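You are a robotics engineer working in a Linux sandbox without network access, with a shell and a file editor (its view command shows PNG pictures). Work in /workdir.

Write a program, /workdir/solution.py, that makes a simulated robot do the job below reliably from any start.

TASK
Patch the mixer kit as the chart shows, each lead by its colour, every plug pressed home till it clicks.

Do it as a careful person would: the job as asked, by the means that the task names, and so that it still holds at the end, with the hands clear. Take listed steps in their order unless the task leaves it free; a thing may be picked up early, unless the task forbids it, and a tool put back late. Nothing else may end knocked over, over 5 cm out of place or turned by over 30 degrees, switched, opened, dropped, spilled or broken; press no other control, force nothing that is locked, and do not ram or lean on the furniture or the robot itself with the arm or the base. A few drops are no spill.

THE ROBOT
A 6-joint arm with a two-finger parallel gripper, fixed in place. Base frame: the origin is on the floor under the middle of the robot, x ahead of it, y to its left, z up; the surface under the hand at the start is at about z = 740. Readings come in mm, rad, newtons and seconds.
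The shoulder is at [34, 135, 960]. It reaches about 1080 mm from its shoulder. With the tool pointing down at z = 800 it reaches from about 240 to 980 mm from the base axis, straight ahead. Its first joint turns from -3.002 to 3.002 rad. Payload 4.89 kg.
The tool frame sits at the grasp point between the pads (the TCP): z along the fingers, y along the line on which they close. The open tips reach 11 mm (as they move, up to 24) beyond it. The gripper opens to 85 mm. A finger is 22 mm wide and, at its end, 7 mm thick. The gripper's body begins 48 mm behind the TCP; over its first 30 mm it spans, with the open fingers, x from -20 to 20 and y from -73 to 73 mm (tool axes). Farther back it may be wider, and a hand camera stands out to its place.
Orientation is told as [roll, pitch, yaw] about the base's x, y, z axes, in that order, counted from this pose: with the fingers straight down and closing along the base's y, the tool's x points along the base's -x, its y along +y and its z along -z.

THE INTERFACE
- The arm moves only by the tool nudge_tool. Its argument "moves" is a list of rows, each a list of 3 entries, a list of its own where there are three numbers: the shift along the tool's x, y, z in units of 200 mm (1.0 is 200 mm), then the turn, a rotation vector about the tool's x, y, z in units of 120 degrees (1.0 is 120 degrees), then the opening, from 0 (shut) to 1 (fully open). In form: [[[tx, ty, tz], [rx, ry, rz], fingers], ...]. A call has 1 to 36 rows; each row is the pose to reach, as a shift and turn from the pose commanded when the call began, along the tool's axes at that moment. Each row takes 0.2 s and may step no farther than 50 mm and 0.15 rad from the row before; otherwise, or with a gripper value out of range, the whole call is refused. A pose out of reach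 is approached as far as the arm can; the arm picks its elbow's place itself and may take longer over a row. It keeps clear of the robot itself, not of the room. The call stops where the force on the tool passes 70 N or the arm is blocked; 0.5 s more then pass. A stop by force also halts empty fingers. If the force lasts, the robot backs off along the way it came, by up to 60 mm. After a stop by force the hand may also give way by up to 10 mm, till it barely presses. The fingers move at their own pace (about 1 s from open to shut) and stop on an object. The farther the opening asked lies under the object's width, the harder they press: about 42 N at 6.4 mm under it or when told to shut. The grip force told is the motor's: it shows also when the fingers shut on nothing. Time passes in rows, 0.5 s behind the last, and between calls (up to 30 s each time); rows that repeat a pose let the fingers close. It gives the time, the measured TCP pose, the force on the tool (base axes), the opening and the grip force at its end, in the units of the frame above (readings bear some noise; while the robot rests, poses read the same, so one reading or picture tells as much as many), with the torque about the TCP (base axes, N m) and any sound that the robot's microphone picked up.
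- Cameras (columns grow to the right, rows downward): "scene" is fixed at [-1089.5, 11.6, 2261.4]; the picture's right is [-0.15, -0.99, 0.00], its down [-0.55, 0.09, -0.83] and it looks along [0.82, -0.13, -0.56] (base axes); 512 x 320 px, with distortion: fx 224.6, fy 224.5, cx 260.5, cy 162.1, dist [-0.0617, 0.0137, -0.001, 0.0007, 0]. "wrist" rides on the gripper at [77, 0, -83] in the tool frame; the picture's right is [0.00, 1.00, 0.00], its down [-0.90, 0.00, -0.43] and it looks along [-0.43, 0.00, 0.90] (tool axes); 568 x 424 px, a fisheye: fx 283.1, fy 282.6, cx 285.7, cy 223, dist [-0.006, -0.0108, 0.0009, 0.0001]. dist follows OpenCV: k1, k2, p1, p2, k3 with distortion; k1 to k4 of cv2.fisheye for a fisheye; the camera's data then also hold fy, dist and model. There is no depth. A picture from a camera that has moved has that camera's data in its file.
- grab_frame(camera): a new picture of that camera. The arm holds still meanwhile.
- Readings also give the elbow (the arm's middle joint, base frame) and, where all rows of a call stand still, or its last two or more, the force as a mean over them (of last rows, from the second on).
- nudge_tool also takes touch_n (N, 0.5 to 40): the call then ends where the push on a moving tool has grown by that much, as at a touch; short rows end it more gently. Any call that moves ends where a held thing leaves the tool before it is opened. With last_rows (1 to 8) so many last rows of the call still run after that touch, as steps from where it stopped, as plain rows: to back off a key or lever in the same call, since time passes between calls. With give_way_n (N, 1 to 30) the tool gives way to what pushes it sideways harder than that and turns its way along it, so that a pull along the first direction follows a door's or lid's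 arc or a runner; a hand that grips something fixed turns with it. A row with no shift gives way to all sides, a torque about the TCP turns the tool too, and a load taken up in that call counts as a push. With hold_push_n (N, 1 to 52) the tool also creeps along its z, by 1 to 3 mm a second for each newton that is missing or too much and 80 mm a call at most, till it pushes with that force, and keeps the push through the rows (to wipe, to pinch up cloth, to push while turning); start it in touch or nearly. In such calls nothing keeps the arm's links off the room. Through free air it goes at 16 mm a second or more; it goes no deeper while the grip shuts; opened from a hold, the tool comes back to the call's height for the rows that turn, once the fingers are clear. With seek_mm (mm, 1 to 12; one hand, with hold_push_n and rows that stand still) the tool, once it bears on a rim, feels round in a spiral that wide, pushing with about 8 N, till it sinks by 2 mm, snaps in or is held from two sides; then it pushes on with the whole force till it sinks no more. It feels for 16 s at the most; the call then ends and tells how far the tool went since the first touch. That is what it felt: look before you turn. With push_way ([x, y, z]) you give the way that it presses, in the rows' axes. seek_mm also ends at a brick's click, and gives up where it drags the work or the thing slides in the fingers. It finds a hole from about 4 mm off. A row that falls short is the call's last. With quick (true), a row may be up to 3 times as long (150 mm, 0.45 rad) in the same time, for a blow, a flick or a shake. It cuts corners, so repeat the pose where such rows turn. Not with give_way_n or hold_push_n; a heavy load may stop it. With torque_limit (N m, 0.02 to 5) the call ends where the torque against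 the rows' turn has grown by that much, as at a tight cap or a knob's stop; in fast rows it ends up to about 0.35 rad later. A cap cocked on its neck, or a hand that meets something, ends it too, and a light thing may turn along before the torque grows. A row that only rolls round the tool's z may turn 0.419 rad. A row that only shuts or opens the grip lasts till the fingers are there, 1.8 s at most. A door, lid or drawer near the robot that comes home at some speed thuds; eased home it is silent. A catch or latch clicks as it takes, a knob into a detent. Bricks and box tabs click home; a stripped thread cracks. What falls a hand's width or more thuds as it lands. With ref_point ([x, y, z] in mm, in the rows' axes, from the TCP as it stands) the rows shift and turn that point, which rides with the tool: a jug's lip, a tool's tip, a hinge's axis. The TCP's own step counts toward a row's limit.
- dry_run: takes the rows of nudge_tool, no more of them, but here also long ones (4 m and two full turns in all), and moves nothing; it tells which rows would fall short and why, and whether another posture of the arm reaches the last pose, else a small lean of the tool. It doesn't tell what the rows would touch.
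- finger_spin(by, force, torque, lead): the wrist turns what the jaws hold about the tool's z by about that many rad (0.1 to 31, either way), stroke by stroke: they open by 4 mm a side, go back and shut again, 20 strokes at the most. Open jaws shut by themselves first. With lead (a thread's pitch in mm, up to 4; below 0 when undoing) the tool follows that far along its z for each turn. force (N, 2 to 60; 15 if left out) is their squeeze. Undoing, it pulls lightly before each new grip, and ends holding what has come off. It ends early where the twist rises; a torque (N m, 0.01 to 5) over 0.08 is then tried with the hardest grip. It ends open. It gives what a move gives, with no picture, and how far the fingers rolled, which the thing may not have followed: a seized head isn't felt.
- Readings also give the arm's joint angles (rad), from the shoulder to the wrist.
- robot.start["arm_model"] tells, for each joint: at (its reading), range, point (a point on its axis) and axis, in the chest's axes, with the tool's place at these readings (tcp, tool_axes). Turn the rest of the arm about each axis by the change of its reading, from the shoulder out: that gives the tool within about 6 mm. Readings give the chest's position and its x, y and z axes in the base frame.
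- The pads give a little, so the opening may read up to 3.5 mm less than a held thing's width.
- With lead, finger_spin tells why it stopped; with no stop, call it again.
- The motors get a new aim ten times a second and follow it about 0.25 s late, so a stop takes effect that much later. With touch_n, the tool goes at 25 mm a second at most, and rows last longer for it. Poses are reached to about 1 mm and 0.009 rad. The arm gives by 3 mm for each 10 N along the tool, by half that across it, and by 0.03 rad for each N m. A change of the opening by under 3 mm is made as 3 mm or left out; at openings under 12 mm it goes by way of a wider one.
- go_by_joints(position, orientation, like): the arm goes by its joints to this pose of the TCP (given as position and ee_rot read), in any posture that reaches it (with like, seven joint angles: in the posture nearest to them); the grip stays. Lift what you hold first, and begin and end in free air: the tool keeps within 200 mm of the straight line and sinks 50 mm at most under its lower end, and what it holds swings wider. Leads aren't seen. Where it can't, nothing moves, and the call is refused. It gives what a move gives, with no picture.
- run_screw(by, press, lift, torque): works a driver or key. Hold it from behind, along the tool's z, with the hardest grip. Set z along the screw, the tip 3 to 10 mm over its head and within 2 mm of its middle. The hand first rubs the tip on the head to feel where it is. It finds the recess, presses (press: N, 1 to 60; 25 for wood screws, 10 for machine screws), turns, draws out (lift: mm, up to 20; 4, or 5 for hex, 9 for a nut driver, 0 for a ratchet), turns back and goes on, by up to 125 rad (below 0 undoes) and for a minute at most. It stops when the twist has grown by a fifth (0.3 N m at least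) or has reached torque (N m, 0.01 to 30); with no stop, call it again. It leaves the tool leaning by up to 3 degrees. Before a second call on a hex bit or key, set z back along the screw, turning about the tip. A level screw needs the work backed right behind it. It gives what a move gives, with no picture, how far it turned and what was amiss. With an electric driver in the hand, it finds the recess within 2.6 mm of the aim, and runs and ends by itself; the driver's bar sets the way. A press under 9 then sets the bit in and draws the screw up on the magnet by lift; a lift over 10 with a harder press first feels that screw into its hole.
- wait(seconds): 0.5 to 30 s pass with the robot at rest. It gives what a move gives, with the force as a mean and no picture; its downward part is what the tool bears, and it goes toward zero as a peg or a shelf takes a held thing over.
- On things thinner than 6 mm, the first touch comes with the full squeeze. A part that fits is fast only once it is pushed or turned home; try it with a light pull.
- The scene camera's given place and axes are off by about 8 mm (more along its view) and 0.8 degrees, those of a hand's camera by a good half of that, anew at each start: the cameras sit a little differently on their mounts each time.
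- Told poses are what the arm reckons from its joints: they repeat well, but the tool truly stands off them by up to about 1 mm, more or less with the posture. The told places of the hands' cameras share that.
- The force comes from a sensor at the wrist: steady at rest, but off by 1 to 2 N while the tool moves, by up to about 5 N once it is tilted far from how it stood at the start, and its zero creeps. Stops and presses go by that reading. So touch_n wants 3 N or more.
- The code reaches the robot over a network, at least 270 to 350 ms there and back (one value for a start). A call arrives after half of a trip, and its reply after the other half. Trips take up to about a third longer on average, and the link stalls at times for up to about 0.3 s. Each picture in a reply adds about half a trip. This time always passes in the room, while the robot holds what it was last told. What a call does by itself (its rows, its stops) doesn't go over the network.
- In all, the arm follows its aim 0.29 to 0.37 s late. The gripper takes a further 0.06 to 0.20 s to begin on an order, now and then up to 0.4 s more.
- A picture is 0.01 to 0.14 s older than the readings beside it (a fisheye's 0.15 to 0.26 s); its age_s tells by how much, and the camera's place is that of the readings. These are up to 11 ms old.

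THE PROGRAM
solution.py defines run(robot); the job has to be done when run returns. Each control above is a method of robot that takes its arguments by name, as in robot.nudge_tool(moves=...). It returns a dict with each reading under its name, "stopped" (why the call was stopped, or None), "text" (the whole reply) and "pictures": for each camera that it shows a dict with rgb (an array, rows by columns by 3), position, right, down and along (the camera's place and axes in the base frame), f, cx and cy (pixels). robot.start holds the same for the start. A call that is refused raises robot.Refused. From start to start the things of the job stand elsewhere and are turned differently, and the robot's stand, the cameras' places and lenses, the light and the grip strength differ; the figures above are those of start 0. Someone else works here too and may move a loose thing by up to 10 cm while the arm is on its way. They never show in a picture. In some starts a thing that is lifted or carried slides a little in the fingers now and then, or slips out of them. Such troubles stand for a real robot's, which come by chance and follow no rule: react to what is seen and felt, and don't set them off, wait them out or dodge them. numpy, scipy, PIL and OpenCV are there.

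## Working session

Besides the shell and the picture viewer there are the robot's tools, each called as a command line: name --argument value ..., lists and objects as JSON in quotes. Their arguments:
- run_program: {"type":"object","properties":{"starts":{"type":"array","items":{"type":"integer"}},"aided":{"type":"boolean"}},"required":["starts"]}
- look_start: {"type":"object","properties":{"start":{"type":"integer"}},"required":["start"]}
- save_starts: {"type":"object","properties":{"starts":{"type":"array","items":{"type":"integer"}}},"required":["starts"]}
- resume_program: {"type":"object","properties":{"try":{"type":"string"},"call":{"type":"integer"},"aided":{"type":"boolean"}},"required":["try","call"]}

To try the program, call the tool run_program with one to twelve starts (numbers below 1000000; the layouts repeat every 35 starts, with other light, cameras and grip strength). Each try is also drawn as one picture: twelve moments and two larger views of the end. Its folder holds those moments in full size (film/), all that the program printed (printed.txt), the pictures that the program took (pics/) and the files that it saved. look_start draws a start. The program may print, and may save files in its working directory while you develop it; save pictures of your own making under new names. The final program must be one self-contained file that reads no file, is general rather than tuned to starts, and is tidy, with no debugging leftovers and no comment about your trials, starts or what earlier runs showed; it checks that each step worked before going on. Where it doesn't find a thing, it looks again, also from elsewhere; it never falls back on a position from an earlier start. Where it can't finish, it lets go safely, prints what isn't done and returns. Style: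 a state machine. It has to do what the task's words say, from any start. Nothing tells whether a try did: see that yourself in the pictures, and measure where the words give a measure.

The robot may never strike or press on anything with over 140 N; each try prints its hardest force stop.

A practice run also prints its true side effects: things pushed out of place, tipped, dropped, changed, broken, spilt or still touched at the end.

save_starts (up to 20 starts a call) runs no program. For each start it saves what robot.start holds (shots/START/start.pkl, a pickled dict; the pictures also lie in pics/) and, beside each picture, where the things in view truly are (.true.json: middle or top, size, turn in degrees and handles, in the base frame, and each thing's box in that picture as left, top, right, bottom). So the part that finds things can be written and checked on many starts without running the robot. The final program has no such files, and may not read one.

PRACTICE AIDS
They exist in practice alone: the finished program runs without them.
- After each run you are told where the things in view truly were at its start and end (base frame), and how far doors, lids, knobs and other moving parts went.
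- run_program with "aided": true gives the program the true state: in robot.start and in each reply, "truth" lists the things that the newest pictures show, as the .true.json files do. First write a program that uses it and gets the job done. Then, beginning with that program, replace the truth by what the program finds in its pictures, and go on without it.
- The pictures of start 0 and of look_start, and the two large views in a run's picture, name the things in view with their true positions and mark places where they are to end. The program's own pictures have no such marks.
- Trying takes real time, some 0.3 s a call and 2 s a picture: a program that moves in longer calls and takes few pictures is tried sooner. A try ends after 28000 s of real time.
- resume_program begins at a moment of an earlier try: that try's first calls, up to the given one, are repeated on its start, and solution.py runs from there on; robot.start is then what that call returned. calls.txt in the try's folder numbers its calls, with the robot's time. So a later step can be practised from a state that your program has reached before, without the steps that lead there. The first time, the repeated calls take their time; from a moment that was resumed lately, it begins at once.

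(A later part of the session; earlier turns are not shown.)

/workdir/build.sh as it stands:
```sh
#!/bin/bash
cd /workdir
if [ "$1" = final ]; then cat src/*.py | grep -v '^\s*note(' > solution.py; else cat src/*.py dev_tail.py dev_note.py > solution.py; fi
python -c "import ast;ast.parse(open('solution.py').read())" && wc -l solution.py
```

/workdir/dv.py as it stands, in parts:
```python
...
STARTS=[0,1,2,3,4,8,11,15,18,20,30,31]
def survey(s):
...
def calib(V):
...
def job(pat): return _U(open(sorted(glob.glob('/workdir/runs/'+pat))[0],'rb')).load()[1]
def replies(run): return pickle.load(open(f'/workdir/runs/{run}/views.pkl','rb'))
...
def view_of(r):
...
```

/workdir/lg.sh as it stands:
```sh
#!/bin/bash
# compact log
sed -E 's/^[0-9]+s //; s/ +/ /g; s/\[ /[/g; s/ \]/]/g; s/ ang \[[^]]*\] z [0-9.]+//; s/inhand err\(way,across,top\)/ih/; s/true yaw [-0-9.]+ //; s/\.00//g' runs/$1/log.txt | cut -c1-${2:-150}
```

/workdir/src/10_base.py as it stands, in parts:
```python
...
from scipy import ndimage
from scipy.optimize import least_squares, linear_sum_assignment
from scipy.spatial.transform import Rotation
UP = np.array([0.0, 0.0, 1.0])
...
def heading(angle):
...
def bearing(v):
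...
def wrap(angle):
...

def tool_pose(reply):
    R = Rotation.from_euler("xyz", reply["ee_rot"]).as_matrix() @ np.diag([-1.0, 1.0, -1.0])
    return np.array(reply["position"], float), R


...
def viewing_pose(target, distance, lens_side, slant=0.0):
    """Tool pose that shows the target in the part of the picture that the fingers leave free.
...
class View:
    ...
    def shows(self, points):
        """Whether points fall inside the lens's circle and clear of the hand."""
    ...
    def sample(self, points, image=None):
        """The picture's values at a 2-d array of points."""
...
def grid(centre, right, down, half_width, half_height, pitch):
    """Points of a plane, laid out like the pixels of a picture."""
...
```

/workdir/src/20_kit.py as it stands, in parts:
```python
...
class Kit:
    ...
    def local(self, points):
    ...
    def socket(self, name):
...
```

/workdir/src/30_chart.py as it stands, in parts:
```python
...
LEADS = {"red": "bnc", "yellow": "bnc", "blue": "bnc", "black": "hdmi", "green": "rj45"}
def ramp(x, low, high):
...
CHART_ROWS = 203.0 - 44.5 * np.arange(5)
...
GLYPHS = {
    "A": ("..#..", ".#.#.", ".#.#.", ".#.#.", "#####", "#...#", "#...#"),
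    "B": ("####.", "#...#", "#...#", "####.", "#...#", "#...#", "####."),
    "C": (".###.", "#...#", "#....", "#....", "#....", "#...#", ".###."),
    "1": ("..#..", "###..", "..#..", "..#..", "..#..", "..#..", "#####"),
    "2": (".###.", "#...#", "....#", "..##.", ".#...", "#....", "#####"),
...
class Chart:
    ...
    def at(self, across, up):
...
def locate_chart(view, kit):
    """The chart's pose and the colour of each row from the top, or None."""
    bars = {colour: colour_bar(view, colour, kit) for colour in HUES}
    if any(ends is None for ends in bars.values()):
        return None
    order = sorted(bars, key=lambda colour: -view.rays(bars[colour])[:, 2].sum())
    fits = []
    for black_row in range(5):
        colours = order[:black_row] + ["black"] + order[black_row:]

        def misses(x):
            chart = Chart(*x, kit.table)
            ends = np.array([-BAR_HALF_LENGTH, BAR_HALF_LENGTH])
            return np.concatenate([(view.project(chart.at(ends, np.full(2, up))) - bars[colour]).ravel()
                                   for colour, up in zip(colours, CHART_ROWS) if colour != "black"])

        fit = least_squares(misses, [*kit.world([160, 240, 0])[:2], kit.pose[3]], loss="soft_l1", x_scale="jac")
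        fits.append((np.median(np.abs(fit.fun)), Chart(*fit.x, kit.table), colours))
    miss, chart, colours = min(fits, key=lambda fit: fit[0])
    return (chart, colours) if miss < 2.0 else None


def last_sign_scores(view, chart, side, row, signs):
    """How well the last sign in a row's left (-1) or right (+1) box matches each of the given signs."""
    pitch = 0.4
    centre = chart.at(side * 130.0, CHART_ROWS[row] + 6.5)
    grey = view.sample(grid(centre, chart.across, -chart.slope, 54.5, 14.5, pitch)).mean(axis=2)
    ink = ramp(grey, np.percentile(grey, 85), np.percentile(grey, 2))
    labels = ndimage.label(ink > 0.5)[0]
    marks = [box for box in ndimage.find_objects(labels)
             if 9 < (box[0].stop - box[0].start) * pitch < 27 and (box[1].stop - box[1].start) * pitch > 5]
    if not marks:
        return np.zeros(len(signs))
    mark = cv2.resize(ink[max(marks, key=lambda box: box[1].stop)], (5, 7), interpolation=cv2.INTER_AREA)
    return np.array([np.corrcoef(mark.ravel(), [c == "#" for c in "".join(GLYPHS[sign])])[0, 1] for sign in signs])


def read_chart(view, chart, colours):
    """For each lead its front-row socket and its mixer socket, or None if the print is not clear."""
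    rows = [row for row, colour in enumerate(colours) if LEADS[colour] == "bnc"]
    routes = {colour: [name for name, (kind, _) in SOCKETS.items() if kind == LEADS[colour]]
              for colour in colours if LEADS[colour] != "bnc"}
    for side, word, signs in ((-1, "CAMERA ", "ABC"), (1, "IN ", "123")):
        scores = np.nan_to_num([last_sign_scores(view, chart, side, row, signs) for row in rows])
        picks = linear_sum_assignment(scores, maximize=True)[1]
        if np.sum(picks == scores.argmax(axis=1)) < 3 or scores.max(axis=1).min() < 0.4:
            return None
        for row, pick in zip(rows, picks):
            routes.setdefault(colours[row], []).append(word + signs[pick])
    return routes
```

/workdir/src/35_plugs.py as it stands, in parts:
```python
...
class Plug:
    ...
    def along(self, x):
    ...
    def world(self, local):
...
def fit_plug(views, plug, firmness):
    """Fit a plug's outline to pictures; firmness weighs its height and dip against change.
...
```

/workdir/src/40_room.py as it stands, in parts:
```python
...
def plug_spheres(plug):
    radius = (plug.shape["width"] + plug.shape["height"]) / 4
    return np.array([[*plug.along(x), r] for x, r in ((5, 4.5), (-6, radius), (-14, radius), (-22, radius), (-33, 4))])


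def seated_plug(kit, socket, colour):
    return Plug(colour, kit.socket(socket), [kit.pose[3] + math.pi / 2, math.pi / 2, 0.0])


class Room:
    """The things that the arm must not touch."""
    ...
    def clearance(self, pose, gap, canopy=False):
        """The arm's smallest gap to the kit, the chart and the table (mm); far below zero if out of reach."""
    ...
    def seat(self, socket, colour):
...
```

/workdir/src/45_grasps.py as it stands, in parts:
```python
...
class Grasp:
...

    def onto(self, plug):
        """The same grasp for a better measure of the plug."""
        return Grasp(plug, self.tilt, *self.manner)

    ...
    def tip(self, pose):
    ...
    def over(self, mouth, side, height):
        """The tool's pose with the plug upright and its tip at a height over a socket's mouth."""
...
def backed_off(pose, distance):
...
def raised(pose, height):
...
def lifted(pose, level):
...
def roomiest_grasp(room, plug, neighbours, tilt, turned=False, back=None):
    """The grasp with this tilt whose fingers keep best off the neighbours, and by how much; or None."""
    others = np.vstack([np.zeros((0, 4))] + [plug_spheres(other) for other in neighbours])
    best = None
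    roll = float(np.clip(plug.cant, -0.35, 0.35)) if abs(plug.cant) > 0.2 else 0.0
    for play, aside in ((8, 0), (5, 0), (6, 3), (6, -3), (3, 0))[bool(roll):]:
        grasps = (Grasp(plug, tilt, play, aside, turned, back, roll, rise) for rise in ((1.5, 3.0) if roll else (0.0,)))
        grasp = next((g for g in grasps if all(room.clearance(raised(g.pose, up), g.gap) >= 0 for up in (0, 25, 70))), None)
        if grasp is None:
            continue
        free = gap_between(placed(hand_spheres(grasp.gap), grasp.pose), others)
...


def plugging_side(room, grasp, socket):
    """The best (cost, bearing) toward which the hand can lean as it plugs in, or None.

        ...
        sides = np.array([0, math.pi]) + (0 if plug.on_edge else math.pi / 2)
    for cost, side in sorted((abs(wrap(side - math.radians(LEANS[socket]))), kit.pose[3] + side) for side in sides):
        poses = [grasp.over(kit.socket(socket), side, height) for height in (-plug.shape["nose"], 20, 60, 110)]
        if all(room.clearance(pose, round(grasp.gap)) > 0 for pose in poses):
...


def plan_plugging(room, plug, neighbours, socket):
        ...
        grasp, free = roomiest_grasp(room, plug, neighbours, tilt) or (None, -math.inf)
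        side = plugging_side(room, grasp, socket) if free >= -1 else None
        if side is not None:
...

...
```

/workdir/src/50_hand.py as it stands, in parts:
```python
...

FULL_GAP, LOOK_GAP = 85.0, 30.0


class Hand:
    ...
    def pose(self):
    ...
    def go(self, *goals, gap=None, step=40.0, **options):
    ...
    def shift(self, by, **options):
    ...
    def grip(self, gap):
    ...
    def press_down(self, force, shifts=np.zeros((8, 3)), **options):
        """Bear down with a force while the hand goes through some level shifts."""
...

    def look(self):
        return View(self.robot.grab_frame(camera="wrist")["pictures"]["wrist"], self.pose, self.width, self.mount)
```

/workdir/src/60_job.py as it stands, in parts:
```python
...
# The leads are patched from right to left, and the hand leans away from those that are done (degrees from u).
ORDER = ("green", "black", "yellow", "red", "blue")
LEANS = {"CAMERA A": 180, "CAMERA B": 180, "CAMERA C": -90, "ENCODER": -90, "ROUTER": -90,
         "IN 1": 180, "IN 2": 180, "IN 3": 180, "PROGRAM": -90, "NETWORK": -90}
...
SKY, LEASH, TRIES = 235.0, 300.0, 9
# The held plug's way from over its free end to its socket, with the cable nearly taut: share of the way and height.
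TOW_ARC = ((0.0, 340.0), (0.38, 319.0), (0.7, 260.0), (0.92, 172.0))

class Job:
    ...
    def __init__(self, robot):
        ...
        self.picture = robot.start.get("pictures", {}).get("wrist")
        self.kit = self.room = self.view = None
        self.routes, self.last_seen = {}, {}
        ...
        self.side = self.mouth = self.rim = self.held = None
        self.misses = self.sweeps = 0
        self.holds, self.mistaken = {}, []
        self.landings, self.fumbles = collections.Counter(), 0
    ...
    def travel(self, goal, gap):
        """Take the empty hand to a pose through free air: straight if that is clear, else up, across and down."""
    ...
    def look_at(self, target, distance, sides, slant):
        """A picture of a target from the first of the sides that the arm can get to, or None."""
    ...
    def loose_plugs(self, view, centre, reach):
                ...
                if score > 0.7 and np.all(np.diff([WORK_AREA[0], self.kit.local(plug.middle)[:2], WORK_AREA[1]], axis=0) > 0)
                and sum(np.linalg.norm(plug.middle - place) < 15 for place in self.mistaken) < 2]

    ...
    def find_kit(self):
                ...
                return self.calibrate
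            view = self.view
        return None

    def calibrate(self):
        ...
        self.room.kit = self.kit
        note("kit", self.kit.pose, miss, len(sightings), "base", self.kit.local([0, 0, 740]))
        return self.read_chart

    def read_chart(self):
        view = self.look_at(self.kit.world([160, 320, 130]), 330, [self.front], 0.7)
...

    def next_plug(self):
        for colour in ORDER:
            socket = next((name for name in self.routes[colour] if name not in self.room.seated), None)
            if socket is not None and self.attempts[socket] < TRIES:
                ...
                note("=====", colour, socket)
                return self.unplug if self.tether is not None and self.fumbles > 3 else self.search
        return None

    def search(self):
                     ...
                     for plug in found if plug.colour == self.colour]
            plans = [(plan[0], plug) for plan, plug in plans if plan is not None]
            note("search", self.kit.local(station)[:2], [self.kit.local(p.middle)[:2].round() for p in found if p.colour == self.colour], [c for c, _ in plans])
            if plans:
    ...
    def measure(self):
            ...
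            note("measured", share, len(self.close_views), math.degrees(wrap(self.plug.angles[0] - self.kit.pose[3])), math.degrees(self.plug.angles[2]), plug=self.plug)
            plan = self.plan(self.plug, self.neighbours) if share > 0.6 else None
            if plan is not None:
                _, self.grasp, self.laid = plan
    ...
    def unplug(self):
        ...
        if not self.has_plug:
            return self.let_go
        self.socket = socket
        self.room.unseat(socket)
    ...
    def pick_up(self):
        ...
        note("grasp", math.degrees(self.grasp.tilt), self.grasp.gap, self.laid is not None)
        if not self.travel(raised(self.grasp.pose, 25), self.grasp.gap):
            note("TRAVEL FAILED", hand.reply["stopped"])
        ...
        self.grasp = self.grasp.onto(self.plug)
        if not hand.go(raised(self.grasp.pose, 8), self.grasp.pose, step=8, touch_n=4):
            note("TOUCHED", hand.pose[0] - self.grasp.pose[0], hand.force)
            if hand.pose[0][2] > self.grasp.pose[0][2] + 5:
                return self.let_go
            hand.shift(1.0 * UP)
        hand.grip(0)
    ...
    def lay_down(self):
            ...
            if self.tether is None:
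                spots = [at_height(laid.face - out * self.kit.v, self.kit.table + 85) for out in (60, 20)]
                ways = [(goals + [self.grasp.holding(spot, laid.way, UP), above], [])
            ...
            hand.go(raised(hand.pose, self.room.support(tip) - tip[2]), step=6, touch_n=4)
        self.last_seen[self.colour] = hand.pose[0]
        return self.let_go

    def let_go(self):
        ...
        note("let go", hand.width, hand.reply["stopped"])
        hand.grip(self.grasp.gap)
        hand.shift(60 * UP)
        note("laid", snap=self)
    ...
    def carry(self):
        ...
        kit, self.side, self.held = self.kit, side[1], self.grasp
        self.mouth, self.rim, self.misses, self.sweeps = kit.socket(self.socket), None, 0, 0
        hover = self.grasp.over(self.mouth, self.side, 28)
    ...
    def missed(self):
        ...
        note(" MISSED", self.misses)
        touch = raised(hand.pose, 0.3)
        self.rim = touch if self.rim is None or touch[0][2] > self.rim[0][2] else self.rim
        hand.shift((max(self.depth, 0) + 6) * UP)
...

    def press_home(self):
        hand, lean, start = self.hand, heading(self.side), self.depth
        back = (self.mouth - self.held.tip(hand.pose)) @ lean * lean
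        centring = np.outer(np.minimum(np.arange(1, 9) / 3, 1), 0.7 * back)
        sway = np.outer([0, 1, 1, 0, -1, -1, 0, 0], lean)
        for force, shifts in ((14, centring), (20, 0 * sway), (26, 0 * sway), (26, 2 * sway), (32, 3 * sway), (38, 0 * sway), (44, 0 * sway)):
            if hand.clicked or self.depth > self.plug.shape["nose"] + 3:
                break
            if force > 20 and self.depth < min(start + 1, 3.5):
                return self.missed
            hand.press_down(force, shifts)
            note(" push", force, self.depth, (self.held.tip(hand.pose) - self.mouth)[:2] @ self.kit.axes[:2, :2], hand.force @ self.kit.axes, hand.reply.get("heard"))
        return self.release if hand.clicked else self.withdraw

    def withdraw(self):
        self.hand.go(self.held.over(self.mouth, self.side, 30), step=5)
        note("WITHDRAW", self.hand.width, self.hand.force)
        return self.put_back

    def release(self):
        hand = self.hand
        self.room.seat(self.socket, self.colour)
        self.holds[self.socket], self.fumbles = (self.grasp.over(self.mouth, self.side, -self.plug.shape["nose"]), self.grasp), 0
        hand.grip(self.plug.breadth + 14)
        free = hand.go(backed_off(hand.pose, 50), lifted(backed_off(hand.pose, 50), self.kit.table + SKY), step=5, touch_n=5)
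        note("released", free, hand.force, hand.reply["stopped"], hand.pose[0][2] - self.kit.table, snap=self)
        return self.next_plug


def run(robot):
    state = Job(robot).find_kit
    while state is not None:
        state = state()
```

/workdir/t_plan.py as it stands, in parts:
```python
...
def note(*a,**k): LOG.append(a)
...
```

View /workdir/v/a.png

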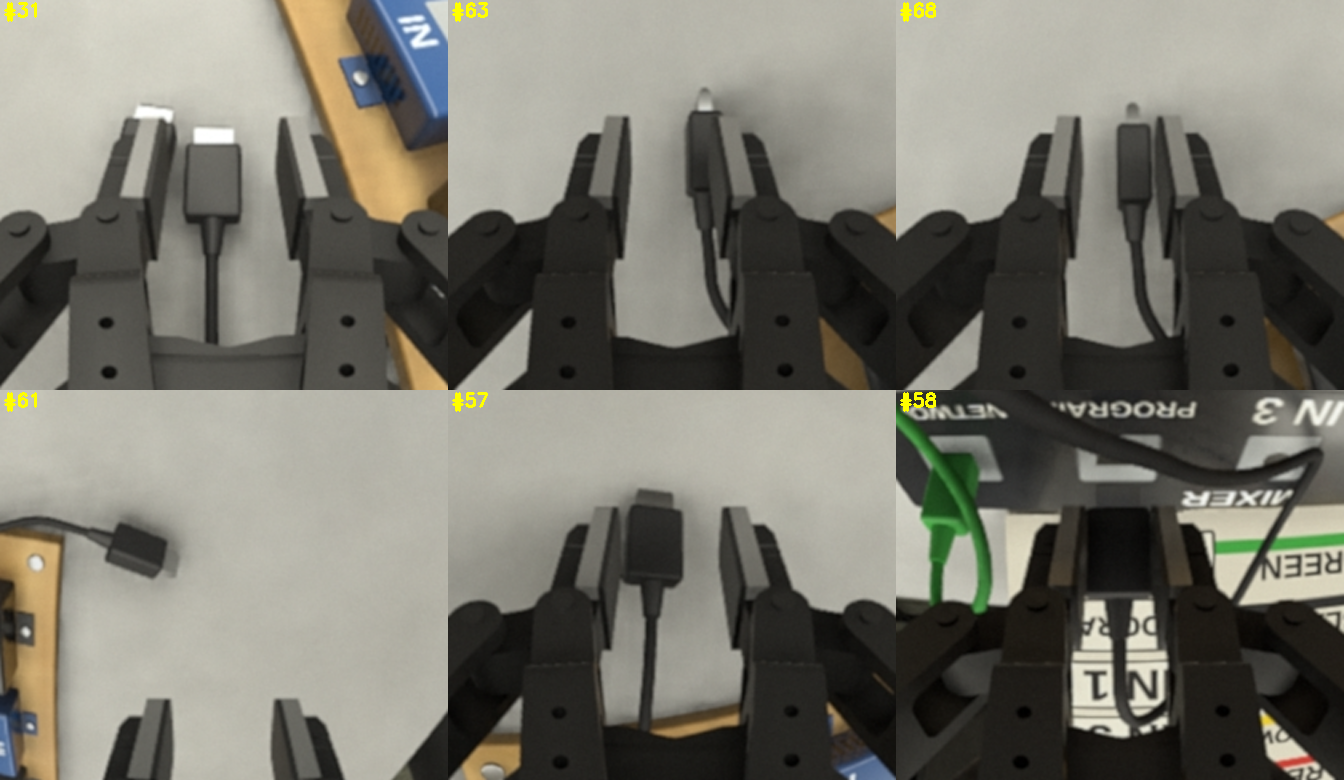

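```bash
cd /workdir
python - <<'EOF'
def sub(f,a,b):
    s=open(f).read(); assert s.count(a)==1,(f,a,s.count(a)); open(f,'w').write(s.replace(a,b))
J='src/60_job.py'
sub(J,'((0.0, 340.0), (0.38, 319.0), (0.7, 260.0), (0.92, 172.0))','((0.0, 262.0), (0.38, 240.0), (0.7, 188.0), (0.92, 125.0))')
sub('src/40_room.py','''    radius = (plug.shape["width"] + plug.shape["height"]) / 4
    return np.array([[*plug.along(x), r] for x, r in ((5, 4.5), (-6, radius), (-14, radius), (-22, radius), (-33, 4))])
''','''    radius = plug.shape["height"] / 2
    aside = plug.shape["width"] / 2 - radius
    spheres = [(x, y, radius) for x in (-5, -11, -17, -23) for y in (-aside, aside)] + [(5, -aside, 4), (5, aside, 4), (-33, 0, 4)]
    return np.array([[*plug.world([x, y, 0.0]), r] for x, y, r in spheres])
''')
sub('src/40_room.py','''def seated_plug(kit, socket, colour):
    return Plug(colour, kit.socket(socket), [kit.pose[3] + math.pi / 2, math.pi / 2, 0.0])


''','')
G='src/45_grasps.py'
sub(G,'''    def onto(self, plug):''','''    def above(self, height):
        """The pose on the way in, at some height over the plug's upper side."""
        return self.pose[0] + height * self.pose[1] @ self.axes[:, 2], self.pose[1]

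    def onto(self, plug):''')
sub(G,'room.clearance(raised(g.pose, up), g.gap)','room.clearance(g.above(up), g.gap)')
sub(G,'side = plugging_side(room, grasp, socket) if free >= -1 else None','side = plugging_side(room, grasp, socket) if free >= 0 else None')
sub(G,'''    for cost, side in sorted((abs(wrap(side - math.radians(LEANS[socket]))), kit.pose[3] + side) for side in sides):
''','''    costs = np.abs(wrap(sides - math.radians(LEANS[socket]))) + 0.01 * np.cos(sides)
    for cost, side in sorted(zip(costs, kit.pose[3] + sides)):
''')
sub('src/50_hand.py','''    def look(self):''','''    def ease(self):
        """Let the arm's springiness off, so that the tool stays where it is but no longer pushes."""
        R = self.pose[1]
        self.shift(R @ (GIVE * (self.force @ R)))

    def look(self):''')
sub('src/50_hand.py','FULL_GAP, LOOK_GAP = 85.0, 30.0\n','FULL_GAP, LOOK_GAP = 85.0, 30.0\nGIVE = np.array([0.15, 0.15, 0.3])\n')
sub(J,'self.travel(raised(self.grasp.pose, 25), self.grasp.gap)','self.travel(self.grasp.above(25), self.grasp.gap)')
sub(J,'hand.go(raised(self.grasp.pose, 8), self.grasp.pose, step=8, touch_n=4)','hand.go(self.grasp.above(8), self.grasp.pose, step=8, touch_n=4)')
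sub(J,'''self.grasp.pose[0][2] + 5:
''','''self.grasp.pose[0][2] + 5:
                self.awkward.append(self.plug.middle)
''')
sub(J,'self.holds, self.mistaken = {}, []','self.holds, self.mistaken, self.awkward = {}, [], []')
sub(J,'''            plans = [(plan[0], plug) for plan, plug in plans if plan is not None]
''','''            plans = [(plan[0] + 12 * count_near(plug.middle, self.mistaken + self.awkward), plug)
                     for plan, plug in plans if plan is not None]
''')
sub(J,'and sum(np.linalg.norm(plug.middle - place) < 15 for place in self.mistaken) < 2]','and count_near(plug.middle, self.mistaken) < 2]')
sub('src/10_base.py','''def tool_pose(''','''def count_near(point, places, reach=15.0):
    return sum(np.linalg.norm(point - place) < reach for place in places)


def tool_pose(''')
sub(J,'''            plan = self.plan(self.plug, self.neighbours) if share > 0.6 else None
''','''            self.neighbours = [fit_plug([self.view] + self.close_views, other, 0.3)[0]
                               if np.linalg.norm(other.middle - spotted.middle) < 60 else other for other in self.neighbours]
            plan = self.plan(self.plug, self.neighbours) if share > 0.6 else None
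''')
sub(J,'for out in (60, 20)]','for out in (140, 90, 40)]')
sub(J,'''        self.last_seen[self.colour] = hand.pose[0]
        return self.let_go
''','''        return self.let_go
''')
sub(J,'''        hand.grip(self.grasp.gap)
''','''        self.last_seen[self.colour] = hand.pose[0]
        hand.grip(self.grasp.gap)
''')
s=open(J).read()
a=s.index('    def press_home('); b=s.index('def run(robot)')
s=s[:a]+'''    def press_home(self):
        hand, lean, start = self.hand, heading(self.side), self.depth
        back = (self.mouth - self.held.tip(hand.pose)) @ lean * lean
        centring = np.outer(np.minimum(np.arange(1, 9) / 3, 1), 0.7 * back)
        sway = np.outer([0, 1, 1, 0, -1, -1, 0, 0], lean)
        depths = [start]
        for force, shifts in ((14, centring), (20, 0 * sway), (26, 0 * sway), (26, 2 * sway), (32, 3 * sway), (38, 0 * sway), (44, 0 * sway)):
            stalled = force > 26 and self.regrips == 0 and depths[-1] - depths[-3] < 0.5
            if hand.clicked or stalled or self.depth > self.plug.shape["nose"] + 3:
                break
            if force > 20 and self.regrips == 0 and self.depth < min(start + 1, 3.5):
                return self.missed
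            hand.press_down(force, shifts)
            depths.append(self.depth)
            note(" push", force, self.depth, (self.held.tip(hand.pose) - self.mouth)[:2] @ self.kit.axes[:2, :2], hand.force @ self.kit.axes, hand.reply.get("heard"))
        hand.ease()
        if hand.clicked:
            return self.release
        return self.regrip if self.depth > 4.5 and self.regrips < 2 else self.withdraw

    def regrip(self):
        """The plug sticks part way in: let it stand up by itself in the socket, and take it anew."""
        hand = self.hand
        self.regrips += 1
        hand.grip(self.plug.breadth + 6)
        hand.go(self.grasp.over(self.mouth, self.side, 4.5 - self.plug.shape["nose"]), step=3, touch_n=8)
        hand.grip(0)
        self.held = self.grasp
        note(" REGRIP", hand.width, hand.force)
        return self.press_home if self.has_plug else self.let_go

    def withdraw(self):
        hand = self.hand
        hand.ease()
        hand.shift((max(self.depth, 0) + 30) * UP, step=5)
        note("WITHDRAW", hand.width, hand.force)
        return self.put_back

    def release(self):
        hand = self.hand
        self.room.seat(self.socket, self.colour)
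        self.holds[self.socket], self.fumbles = (self.grasp.over(self.mouth, self.side, -self.plug.shape["nose"]), self.grasp), 0
        hand.grip(self.plug.breadth + 14)
        free = hand.go(backed_off(hand.pose, 50), lifted(backed_off(hand.pose, 50), self.kit.table + SKY), step=5, touch_n=5)
        note("released", free, hand.force, hand.reply["stopped"], hand.pose[0][2] - self.kit.table, snap=self)
        return self.next_plug


'''+s[b:]
s=s.replace("self.mouth, self.rim, self.misses, self.sweeps = kit.socket(self.socket), None, 0, 0","self.mouth, self.rim = kit.socket(self.socket), None\n        self.misses = self.sweeps = self.regrips = 0")
s=s.replace("        self.misses = self.sweeps = 0\n","        self.misses = self.sweeps = self.regrips = 0\n")
s=s.replace('''        touch = raised(hand.pose, 0.3)
''','''        hand.ease()
        touch = raised(hand.pose, 0.3)
''')
open(J,'w').write(s)
EOF
./build.sh; python vw.py 020_start0 1.2 7 8 9
```

```text
1680 solution.py
```

View /workdir/v/a.png

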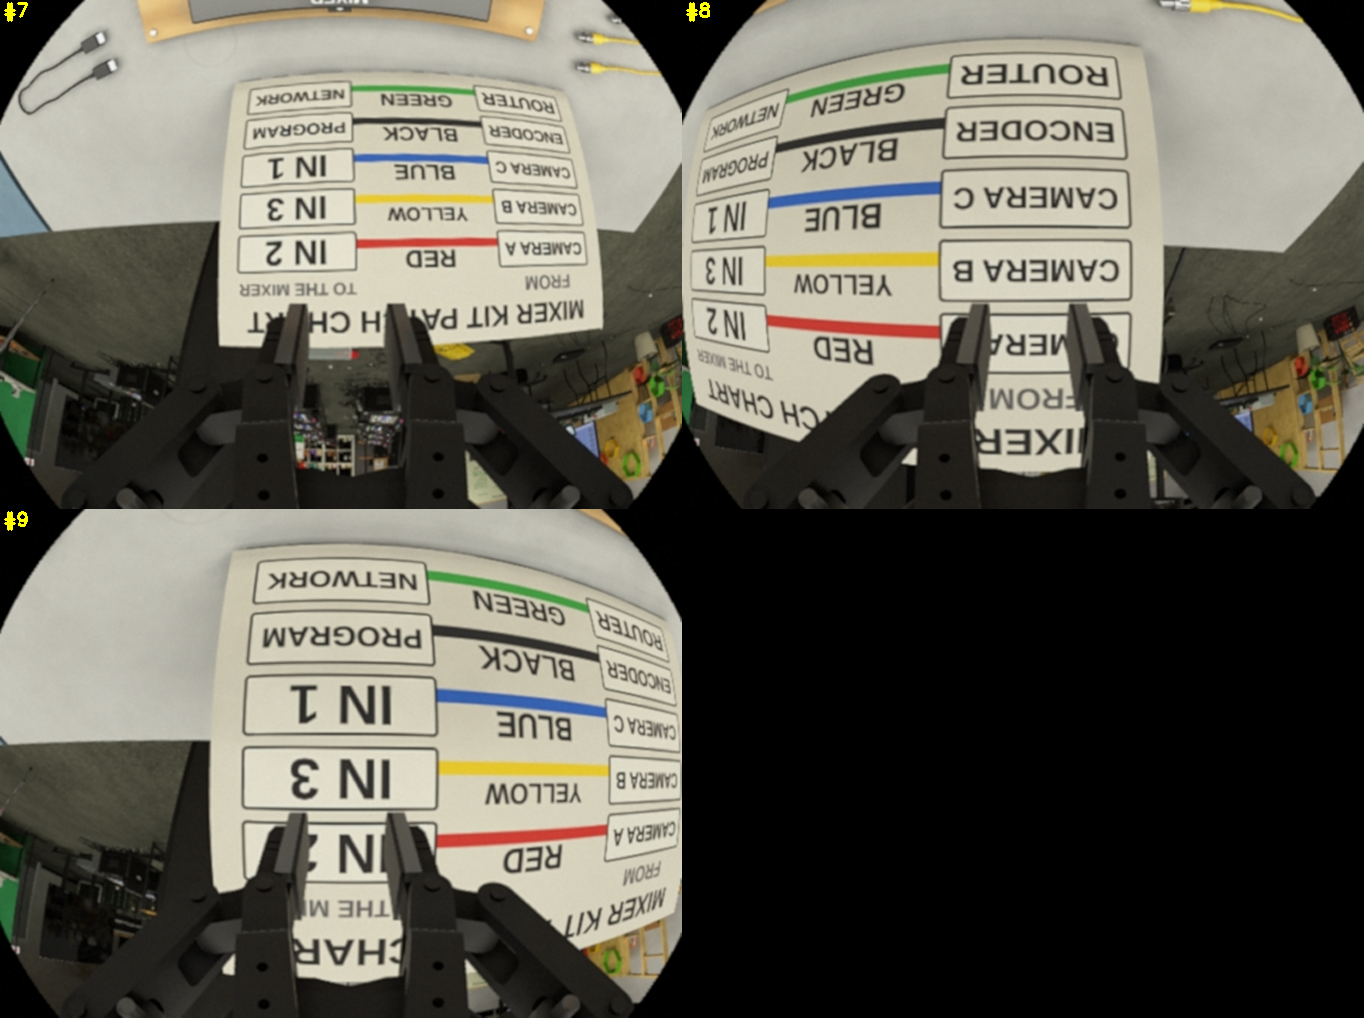

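```bash
cd /workdir && cat > t_chart.py <<'EOF'
from dv import *
ims=[]
def test(tag,view,chart):
    out=[]
    for side,signs in((-1,"ABC"),(1,"123")):
        S=np.array([last_sign_scores(view,chart,side,row,signs) for row in range(3)])
        want=[0,1,2] if side<0 else [1,2,0]
        out.append(' '.join(f"{S[r,w]:.2f}/{max(np.delete(S[r],w)):.2f}" for r,w in enumerate(want)))
    print(tag,' | '.join(out))
    ims.append(np.hstack([np.vstack([view.sample(grid(chart.at(side*130.,CHART_ROWS[r]+6.5),chart.across,-chart.slope,54.5,14.5,0.8)) for r in range(3)]) for side in(-1,1)]))
for st in STARTS:
    V,D=survey(st); kit,mount,miss,S=calib(V)
    chart,cols=locate_chart(V['ch'],kit); test(st,V['ch'],chart)
for run in('020_start0','020_start30'):
    j=job(run+'/st018*'); R=replies(run)
    for i in (6,7,8): test(run+str(i),view_of(R[i]),j.room.chart)
ims=[i.astype(np.uint8)[:,:,::-1] for i in ims]+[ims[0].astype(np.uint8)*0]*2
cv2.imwrite('v/a.png',np.vstack([np.hstack(ims[i:i+5]) for i in range(0,20,5)]))
EOF
python t_chart.py
```

```text
0 0.63/-0.39 0.36/0.35 0.69/0.28 | 0.69/0.42 0.77/0.49 0.84/0.22
1 0.74/-0.38 0.80/0.57 0.73/0.30 | 0.75/0.46 0.78/0.52 0.87/0.26
2 0.76/-0.37 0.71/0.52 0.77/0.35 | 0.74/0.45 0.82/0.58 0.84/0.25
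3 0.68/-0.39 0.66/0.54 0.70/0.30 | 0.76/0.47 0.80/0.55 0.90/0.27
4 0.77/-0.35 0.76/0.55 0.80/0.40 | 0.73/0.45 0.83/0.55 0.88/0.30
8 0.73/-0.43 0.76/0.57 0.71/0.32 | 0.73/0.45 0.80/0.54 0.86/0.27
11 0.74/-0.43 0.87/0.62 0.83/0.45 | 0.70/0.41 0.80/0.49 0.88/0.29
15 0.76/-0.37 0.74/0.61 0.80/0.38 | 0.75/0.47 0.78/0.51 0.88/0.26
18 0.59/-0.41 0.43/0.37 0.68/0.27 | 0.72/0.44 0.71/0.51 0.84/0.21
20 0.71/-0.40 0.63/0.52 0.65/0.22 | 0.73/0.43 0.81/0.53 0.86/0.25
30 0.65/-0.42 0.36/0.40 0.61/0.18 | 0.70/0.43 0.76/0.50 0.83/0.21
31 0.67/-0.37 0.53/0.33 0.60/0.18 | 0.72/0.43 0.75/0.51 0.88/0.24
020_start06 0.60/-0.45 0.37/0.27 0.61/0.20 | 0.75/0.48 0.73/0.46 0.86/0.23
020_start07 0.11/0.42 0.85/0.64 0.80/0.40 | 0.70/0.44 0.78/0.56 0.81/0.30
020_start08 0.63/-0.41 0.73/0.52 0.65/0.22 | -0.11/-0.02 0.82/0.55 0.90/0.29
020_start306 0.67/-0.42 0.45/0.36 0.57/0.16 | 0.71/0.45 0.74/0.50 0.81/0.21
020_start307 0.13/0.38 0.87/0.61 0.82/0.43 | 0.67/0.42 0.73/0.50 0.80/0.27
020_start308 0.56/-0.44 0.60/0.40 0.64/0.21 | -0.11/-0.01 0.81/0.54 0.89/0.31
```

View /workdir/v/a.png

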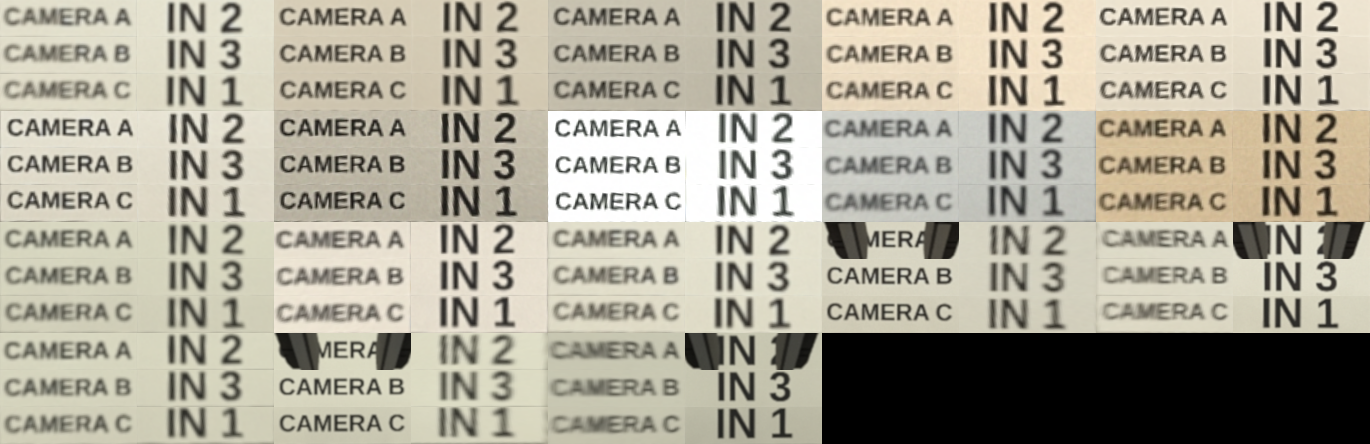

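```bash
cd /workdir && python - <<'EOF'
def sub(f,a,b):
    s=open(f).read(); assert s.count(a)==1,(f,a,s.count(a)); open(f,'w').write(s.replace(a,b))
C='src/30_chart.py'; J='src/60_job.py'
s=open(C).read()
a=s.index('def last_sign_scores(')
s=s[:a]+'''def last_sign_scores(view, chart, side, row, signs):
    """How well the last sign in a row's left (-1) or right (+1) box matches each given sign; None if it is hidden."""
    pitch = 0.4
    points = grid(chart.at(side * 130.0, CHART_ROWS[row] + 6.5), chart.across, -chart.slope, 54.5, 14.5, pitch)
    if not view.shows(points[::12, ::12]).all():
        return None
    grey = view.sample(points).mean(axis=2)
    ink = ramp(grey, np.percentile(grey, 85), np.percentile(grey, 2))
    marks = [box for box in ndimage.find_objects(ndimage.label(ink > 0.5)[0])
             if 9 < (box[0].stop - box[0].start) * pitch < 27 and (box[1].stop - box[1].start) * pitch > 5]
    if not marks:
        return None
    mark = cv2.resize(ink[max(marks, key=lambda box: box[1].stop)], (5, 7), interpolation=cv2.INTER_AREA)
    return [np.corrcoef(mark.ravel(), [c == "#" for c in "".join(GLYPHS[sign])])[0, 1] for sign in signs]


def read_routes(views, chart, colours):
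    """For each lead its front-row socket and its mixer socket, or None if the print is not clear.

    The flat plugs fit one pair of sockets each; the rows of the round ones are read by their last signs."""
    rows = [row for row, colour in enumerate(colours) if LEADS[colour] == "bnc"]
    routes = {colour: [name for name, (kind, _) in SOCKETS.items() if kind == LEADS[colour] != "bnc"] for colour in colours}
    for side, word, signs in ((-1, "CAMERA ", "ABC"), (1, "IN ", "123")):
        readings = [[last_sign_scores(view, chart, side, row, signs) for view in views] for row in rows]
        scores = np.nan_to_num([np.mean([r for r in row if r is not None] or [np.zeros(3)], axis=0) for row in readings])
        (second, _), (best, picks) = sorted((scores[range(3), picks].sum(), picks)
                                            for picks in itertools.permutations(range(3)))[-2:]
        if best < 1.4 or best - second < 0.25:
            return None
        for row, pick in zip(rows, picks):
            routes[colours[row]].append(word + signs[pick])
    return routes
'''
open(C,'w').write(s)
sub('src/10_base.py','least_squares, linear_sum_assignment','least_squares')
s=open(J).read()
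a=s.index('    def read_chart(self'); b=s.index('    def next_plug(')
s=s[:a]+'''    def find_chart(self):
        for u, distance, side, slant in ((160, 330, 0, 0.7), (160, 400, 0, 0.8), (100, 360, -0.4, 0.6), (220, 360, 0.4, 0.6)):
            self.view = self.look_at(self.kit.world([u, 320, 130]), distance, [self.front + side], slant)
            found = self.view and locate_chart(self.view, self.kit)
            if found:
                self.room.chart, self.chart_colours = found
                return self.read_chart
        return self.finish

    def read_chart(self):
        chart, views = self.room.chart, [self.view]
        for across, up, distance in ((-110, 175, 230), (110, 175, 230), (-110, 100, 230), (110, 100, 230), (0, 150, 280)):
            view = self.look_at(chart.at(float(across), float(up)), distance, [bearing(-chart.back)], 0.8)
            views += [view] if view else []
            routes = read_routes(views, chart, self.chart_colours)
            if routes is not None:
                self.routes = dict(sorted(routes.items(), key=lambda route: -SOCKETS[route[1][1]][1][0]))
                note("routes", self.routes, len(views))
                return self.next_plug
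        return self.finish

'''+s[b:]
s=s.replace('''"base", self.kit.local([0, 0, 740]))
        return self.read_chart''','''"base", self.kit.local([0, 0, 740]))
        return self.find_chart''')
s=s.replace('''        for colour in ORDER:
''','''        for colour in self.routes:
''')
s=s.replace('''ORDER = ("green", "black", "yellow", "red", "blue")
''','')
s=s.replace('''if self.tether is not None and self.fumbles > 3 else self.search
        return None
''','''if self.tether is not None and self.fumbles > 3 else self.search
        return self.finish
''')
s=s.replace('''            view = self.view
        return None
''','''            view = self.view
        return self.finish
''')
s=s.replace("self.kit = self.room = self.view = None","self.kit = self.room = self.view = self.chart_colours = None")
s=s.replace('''        return self.next_plug


def run(robot)''','''        return self.next_plug

    def finish(self):
        """Take the hand clear and say what is not done."""
        if self.room is not None:
            self.travel(viewing_pose(self.kit.world([160, 40, 0]), 470, self.front), FULL_GAP)
        undone = [f"the {colour} lead in {socket}" for colour, sockets in self.routes.items()
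                  for socket in sockets if socket not in self.room.seated]
        if not self.routes:
            print("Nothing is patched:", "the kit was not found." if self.room is None else "the chart could not be read.")
        elif undone:
            print("Not plugged in:", ", ".join(undone))
        return None


def run(robot)''')
open(J,'w').write(s)
EOF
cat > t_chart.py <<'EOF'
from dv import *
for st in STARTS:
    V,D=survey(st); kit,mount,miss,S=calib(V)
    chart,cols=locate_chart(V['ch'],kit); print(st,list(read_routes([V['ch']],chart,cols).values()))
EOF
python t_chart.py | cut -d' ' -f2- | sort | uniq -c; ./build.sh
cat > sm.sh <<'EOF'
#!/bin/bash
# summary of notable events of runs
for r in "$@"; do echo "== $r"; ./lg.sh $r 170 | awk '
/=====/{cur=$4" "$5$6; tag=$1" "$2; n[cur]++; if(n[cur]>1)print tag,"RETRY",cur; next}
/ tow /{tow=$4" "$5}
/measured/{ if(tow!=""){print "   land",cur,"aim",tow,"got",got,"yaw",$6,"roll",$7,"tilt",$NF; tow=""}; if($4<0.75)print cur,$0 ; next}
/search/{ if(match($0,/\[\[[^]]*\]/)) got=substr($0,RSTART+1,RLENGTH-1); next}
/ aim /{ s=$4; gsub(/\[/,"",s); if(s>3||s<-3||$6>6||$6<-6||$7<0.6)print cur,$0; next}
/released False|TOUCHED|MISSED|SWEEP|SEEK|REGRIP|WITHDRAW|PUT BACK|UNPLUG|NOT FOUND|MOVED|FAILED|no way|no tow|no swing|let go|pulled|POP|CHECK|push (38|44)/{print cur,$0}
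/hover/{ if($NF!="None")print cur,$0}
' | cut -c1-150; done
EOF
chmod +x sm.sh; ./sm.sh 020_start30 | head -20
```

```text
     12 [['CAMERA A', 'IN 2'], ['CAMERA B', 'IN 3'], ['CAMERA C', 'IN 1'], ['ENCODER', 'PROGRAM'], ['ROUTER', 'NETWORK']]
1705 solution.py
== 020_start30
green ROUTER #15 c34 aim [-0.3 -0.1] -1.43 0.71 | ih [0.5 0. -0.2] tilt 0
green ROUTER #15 c36 MISSED 1
green ROUTER #16 c39 aim [-0.3 -0.1] -1.43 0.83 | ih [1.1 0.1 -0.1] tilt 1
green ROUTER #17 c47 released False [-1.1 2.2 1.] None 229.61
   land green NETWORK aim [426.3 -290.1 got [412. -100.] yaw -58.23 roll -8.54 tilt 72
green NETWORK #22 c60 aim [-10. 0.] 0.40 0.80 | ih [-7.8 -0.5 -2.1] tilt 4
green NETWORK #22 c62 MISSED 1
green NETWORK #23 c65 aim [-10. 0.] 0.40 0.81 | ih [-8.2 -0.6 -2.3] tilt 3
green NETWORK #23 c73 push 38 7.60 [1.6 -0.2] [1.4 -8.3 37.3] None
green NETWORK #23 c74 push 44 7.57 [1.6 -0.2] [0.3 -9.3 43.] None
green NETWORK #23 c75 WITHDRAW 12.80 [8.3 -19.9 -49.2]
green NETWORK #23 c75 PUT BACK False
green NETWORK #23 c76 let go 12.80 None
#24 c80 RETRY green NETWORK
green NETWORK #28 c88 NOT FOUND | [331. -1. 54.] t1
green NETWORK #28 c88 UNPLUG ROUTER
green NETWORK #28 c92 pulled 14.80 [-0.9 2.3 0.4] None pop
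green NETWORK #29 c96 aim [-1.5 0.] 2.52 0.70 | ih [-1.4 -0. 2.8] tilt 1
green NETWORK #30 c105 released False [-0.7 2.4 1.4] None 226.21
```

```bash
cd /workdir && sed -i 's/if(s>3||s<-3||\$6>6||\$6<-6||\$7<0.6)/if(s+0>3||s+0<-3||$6+0>6||$6+0<-6||$7+0<0.6)/' sm.sh
```

```text
(no output)
```

run_program --starts '[1,2,3,4]' --aided true

```text
start 1: the program ran to its end; ended at 881 s after 341 calls; force stops 0; side effects: none; picture: runs/022_start1/film.png
truly, at the start (base frame, mm): red lead middle [233.0, 756.0, 743.0]; red plug middle [314.0, 670.0, 747.0], turned -126.0 degrees; red plug middle [340.0, 705.0, 747.0], turned -126.0 degrees; yellow lead middle [401.0, 861.0, 743.0]; yellow plug middle [454.0, 755.0, 747.0], turned -142.0 degrees; blue lead middle [199.0, 511.0, 743.0]; blue plug middle [287.0, 433.0, 747.0], turned -121.0 degrees; blue plug middle [310.0, 470.0, 747.0], turned -121.0 degrees; black plug middle [841.0, 308.0, 746.0], turned 61.0 degrees
truly, at the end (base frame, mm): red lead middle [458.0, 530.0, 828.0]; red plug middle [381.0, 531.0, 795.0], turned 81.0 degrees; red plug middle [545.0, 542.0, 808.0], turned -132.0 degrees; yellow lead middle [536.0, 478.0, 810.0]; yellow plug middle [438.0, 475.0, 795.0], turned 45.0 degrees; yellow plug middle [581.0, 505.0, 807.0], turned 176.0 degrees; blue lead middle [526.0, 513.0, 830.0]; blue plug middle [494.0, 418.0, 795.0], turned -52.0 degrees; blue plug middle [508.0, 578.0, 808.0], turned 21.0 degrees; black lead middle [557.0, 467.0, 826.0]; black plug middle [555.0, 357.0, 796.0], turned 136.0 degrees; black plug middle [622.0, 464.0, 808.0], turned -45.0 degrees; green lead middle [692.0, 349.0, 829.0]; green plug middle [663.0, 423.0, 806.0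], turned 134.0 degrees; green plug middle [616.0, 296.0, 794.0], turned 135.0 degrees; patch chart middle [745.0, 648.0, 873.0], turned -39.0 degrees
END 10

start 2: the program ran to its end; ended at 1638 s after 648 calls; force stops 0; side effects: none; picture: runs/022_start2/film.png
truly, at the start (base frame, mm): red lead middle [109.0, 790.0, 743.0]; red plug middle [221.0, 752.0, 747.0], turned -120.0 degrees; yellow lead middle [248.0, 873.0, 743.0]; blue lead middle [72.0, 689.0, 743.0]; blue plug middle [164.0, 615.0, 747.0], turned -118.0 degrees
truly, at the end (base frame, mm): red lead middle [362.0, 515.0, 848.0]; red plug middle [438.0, 577.0, 807.0], turned -79.0 degrees; red plug middle [275.0, 567.0, 795.0], turned 61.0 degrees; yellow lead middle [451.0, 532.0, 827.0]; yellow plug middle [332.0, 510.0, 796.0], turned 90.0 degrees; yellow plug middle [475.0, 540.0, 807.0], turned 10.0 degrees; blue lead middle [307.0, 374.0, 744.0]; blue plug middle [259.0, 369.0, 750.0], turned 1.0 degrees; blue plug middle [192.0, 379.0, 749.0], turned -120.0 degrees; black lead middle [431.0, 487.0, 831.0]; black plug middle [449.0, 393.0, 796.0], turned 133.0 degrees; black plug middle [516.0, 499.0, 808.0], turned -43.0 degrees; green lead middle [557.0, 439.0, 834.0]; green plug middle [510.0, 332.0, 794.0], turned 136.0 degrees; green plug middle [557.0, 458.0, 806.0], turned 135.0 degrees; patch chart middle [601.0, 696.0, 873.0], turned -43.0 degrees
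Not plugged in: the blue lead in CAMERA C, the blue lead in IN 1
END 8

start 3: the program ran to its end; ended at 810 s after 337 calls; force stops 0; side effects: none; picture: runs/022_start3/film.png
truly, at the start (base frame, mm): red lead middle [226.0, 806.0, 743.0]; red plug middle [314.0, 727.0, 747.0], turned -121.0 degrees; red plug middle [337.0, 765.0, 747.0], turned -121.0 degrees; yellow lead middle [309.0, 857.0, 743.0]; yellow plug middle [412.0, 797.0, 747.0], turned -109.0 degrees; yellow plug middle [426.0, 838.0, 747.0], turned -109.0 degrees; blue lead middle [187.0, 590.0, 743.0]; blue plug middle [265.0, 500.0, 747.0], turned -129.0 degrees; blue plug middle [292.0, 534.0, 747.0], turned -129.0 degrees; black lead middle [801.0, 256.0, 749.0]; black plug middle [758.0, 364.0, 748.0], turned 7.0 degrees; black plug middle [806.0, 377.0, 746.0], turned 9.0 degrees; green lead middle [864.0, 195.0, 743.0]; green plug middle [749.0, 243.0, 746.0], turned 60.0 degrees; green plug middle [774.0, 264.0, 746.0], turned 67.0 degrees
truly, at the end (base frame, mm): red lead middle [484.0, 596.0, 807.0]; red plug middle [381.0, 602.0, 795.0], turned 44.0 degrees; red plug middle [544.0, 613.0, 807.0], turned -129.0 degrees; yellow lead middle [537.0, 545.0, 813.0]; yellow plug middle [438.0, 546.0, 795.0], turned 54.0 degrees; yellow plug middle [581.0, 576.0, 807.0], turned -176.0 degrees; blue lead middle [526.0, 587.0, 832.0]; blue plug middle [508.0, 649.0, 807.0], turned -161.0 degrees; blue plug middle [494.0, 489.0, 795.0], turned 134.0 degrees; black lead middle [576.0, 536.0, 824.0]; black plug middle [622.0, 535.0, 808.0], turned 136.0 degrees; black plug middle [555.0, 428.0, 796.0], turned 137.0 degrees; green lead middle [693.0,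 419.0, 830.0]; green plug middle [663.0, 494.0, 806.0], turned 135.0 degrees; green plug middle [616.0, 367.0, 794.0], turned 135.0 degrees; patch chart middle [739.0, 757.0, 873.0], turned -50.0 degrees
END 10

start 4: the program ran to its end; ended at 887 s after 384 calls; force stops 0; side effects: none; picture: runs/022_start4/film.png
truly, at the start (base frame, mm): red lead middle [228.0, 800.0, 743.0]; red plug middle [317.0, 725.0, 747.0], turned -121.0 degrees; red plug middle [328.0, 739.0, 747.0], turned -129.0 degrees; yellow lead middle [289.0, 887.0, 743.0]; yellow plug middle [371.0, 801.0, 747.0], turned -126.0 degrees; yellow plug middle [397.0, 837.0, 747.0], turned -126.0 degrees; blue lead middle [174.0, 734.0, 743.0]; blue plug middle [222.0, 626.0, 747.0], turned -146.0 degrees; blue plug middle [258.0, 651.0, 747.0], turned -144.0 degrees; black lead middle [838.0, 220.0, 743.0]; black plug middle [764.0, 313.0, 746.0], turned 28.0 degrees; black plug middle [803.0, 334.0, 746.0], turned 28.0 degrees
truly, at the end (base frame, mm): red lead middle [502.0, 604.0, 831.0]; red plug middle [544.0, 613.0, 807.0], turned -89.0 degrees; red plug middle [381.0, 602.0, 795.0], turned -42.0 degrees; yellow lead middle [535.0, 556.0, 809.0]; yellow plug middle [438.0, 545.0, 795.0], turned 103.0 degrees; yellow plug middle [581.0, 576.0, 807.0], turned -155.0 degrees; blue lead middle [541.0, 562.0, 839.0]; blue plug middle [494.0, 489.0, 795.0], turned 128.0 degrees; blue plug middle [508.0, 649.0, 807.0], turned -16.0 degrees; black lead middle [563.0, 534.0, 830.0]; black plug middle [555.0, 428.0, 796.0], turned 136.0 degrees; black plug middle [622.0, 535.0, 808.0], turned -45.0 degrees; green lead middle [692.0, 419.0, 829.0]; green plug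 middle [663.0, 493.0, 806.0], turned 136.0 degrees; green plug middle [616.0, 367.0, 794.0], turned 135.0 degrees; patch chart middle [679.0, 755.0, 873.0], turned -41.0 degrees
END 10
```

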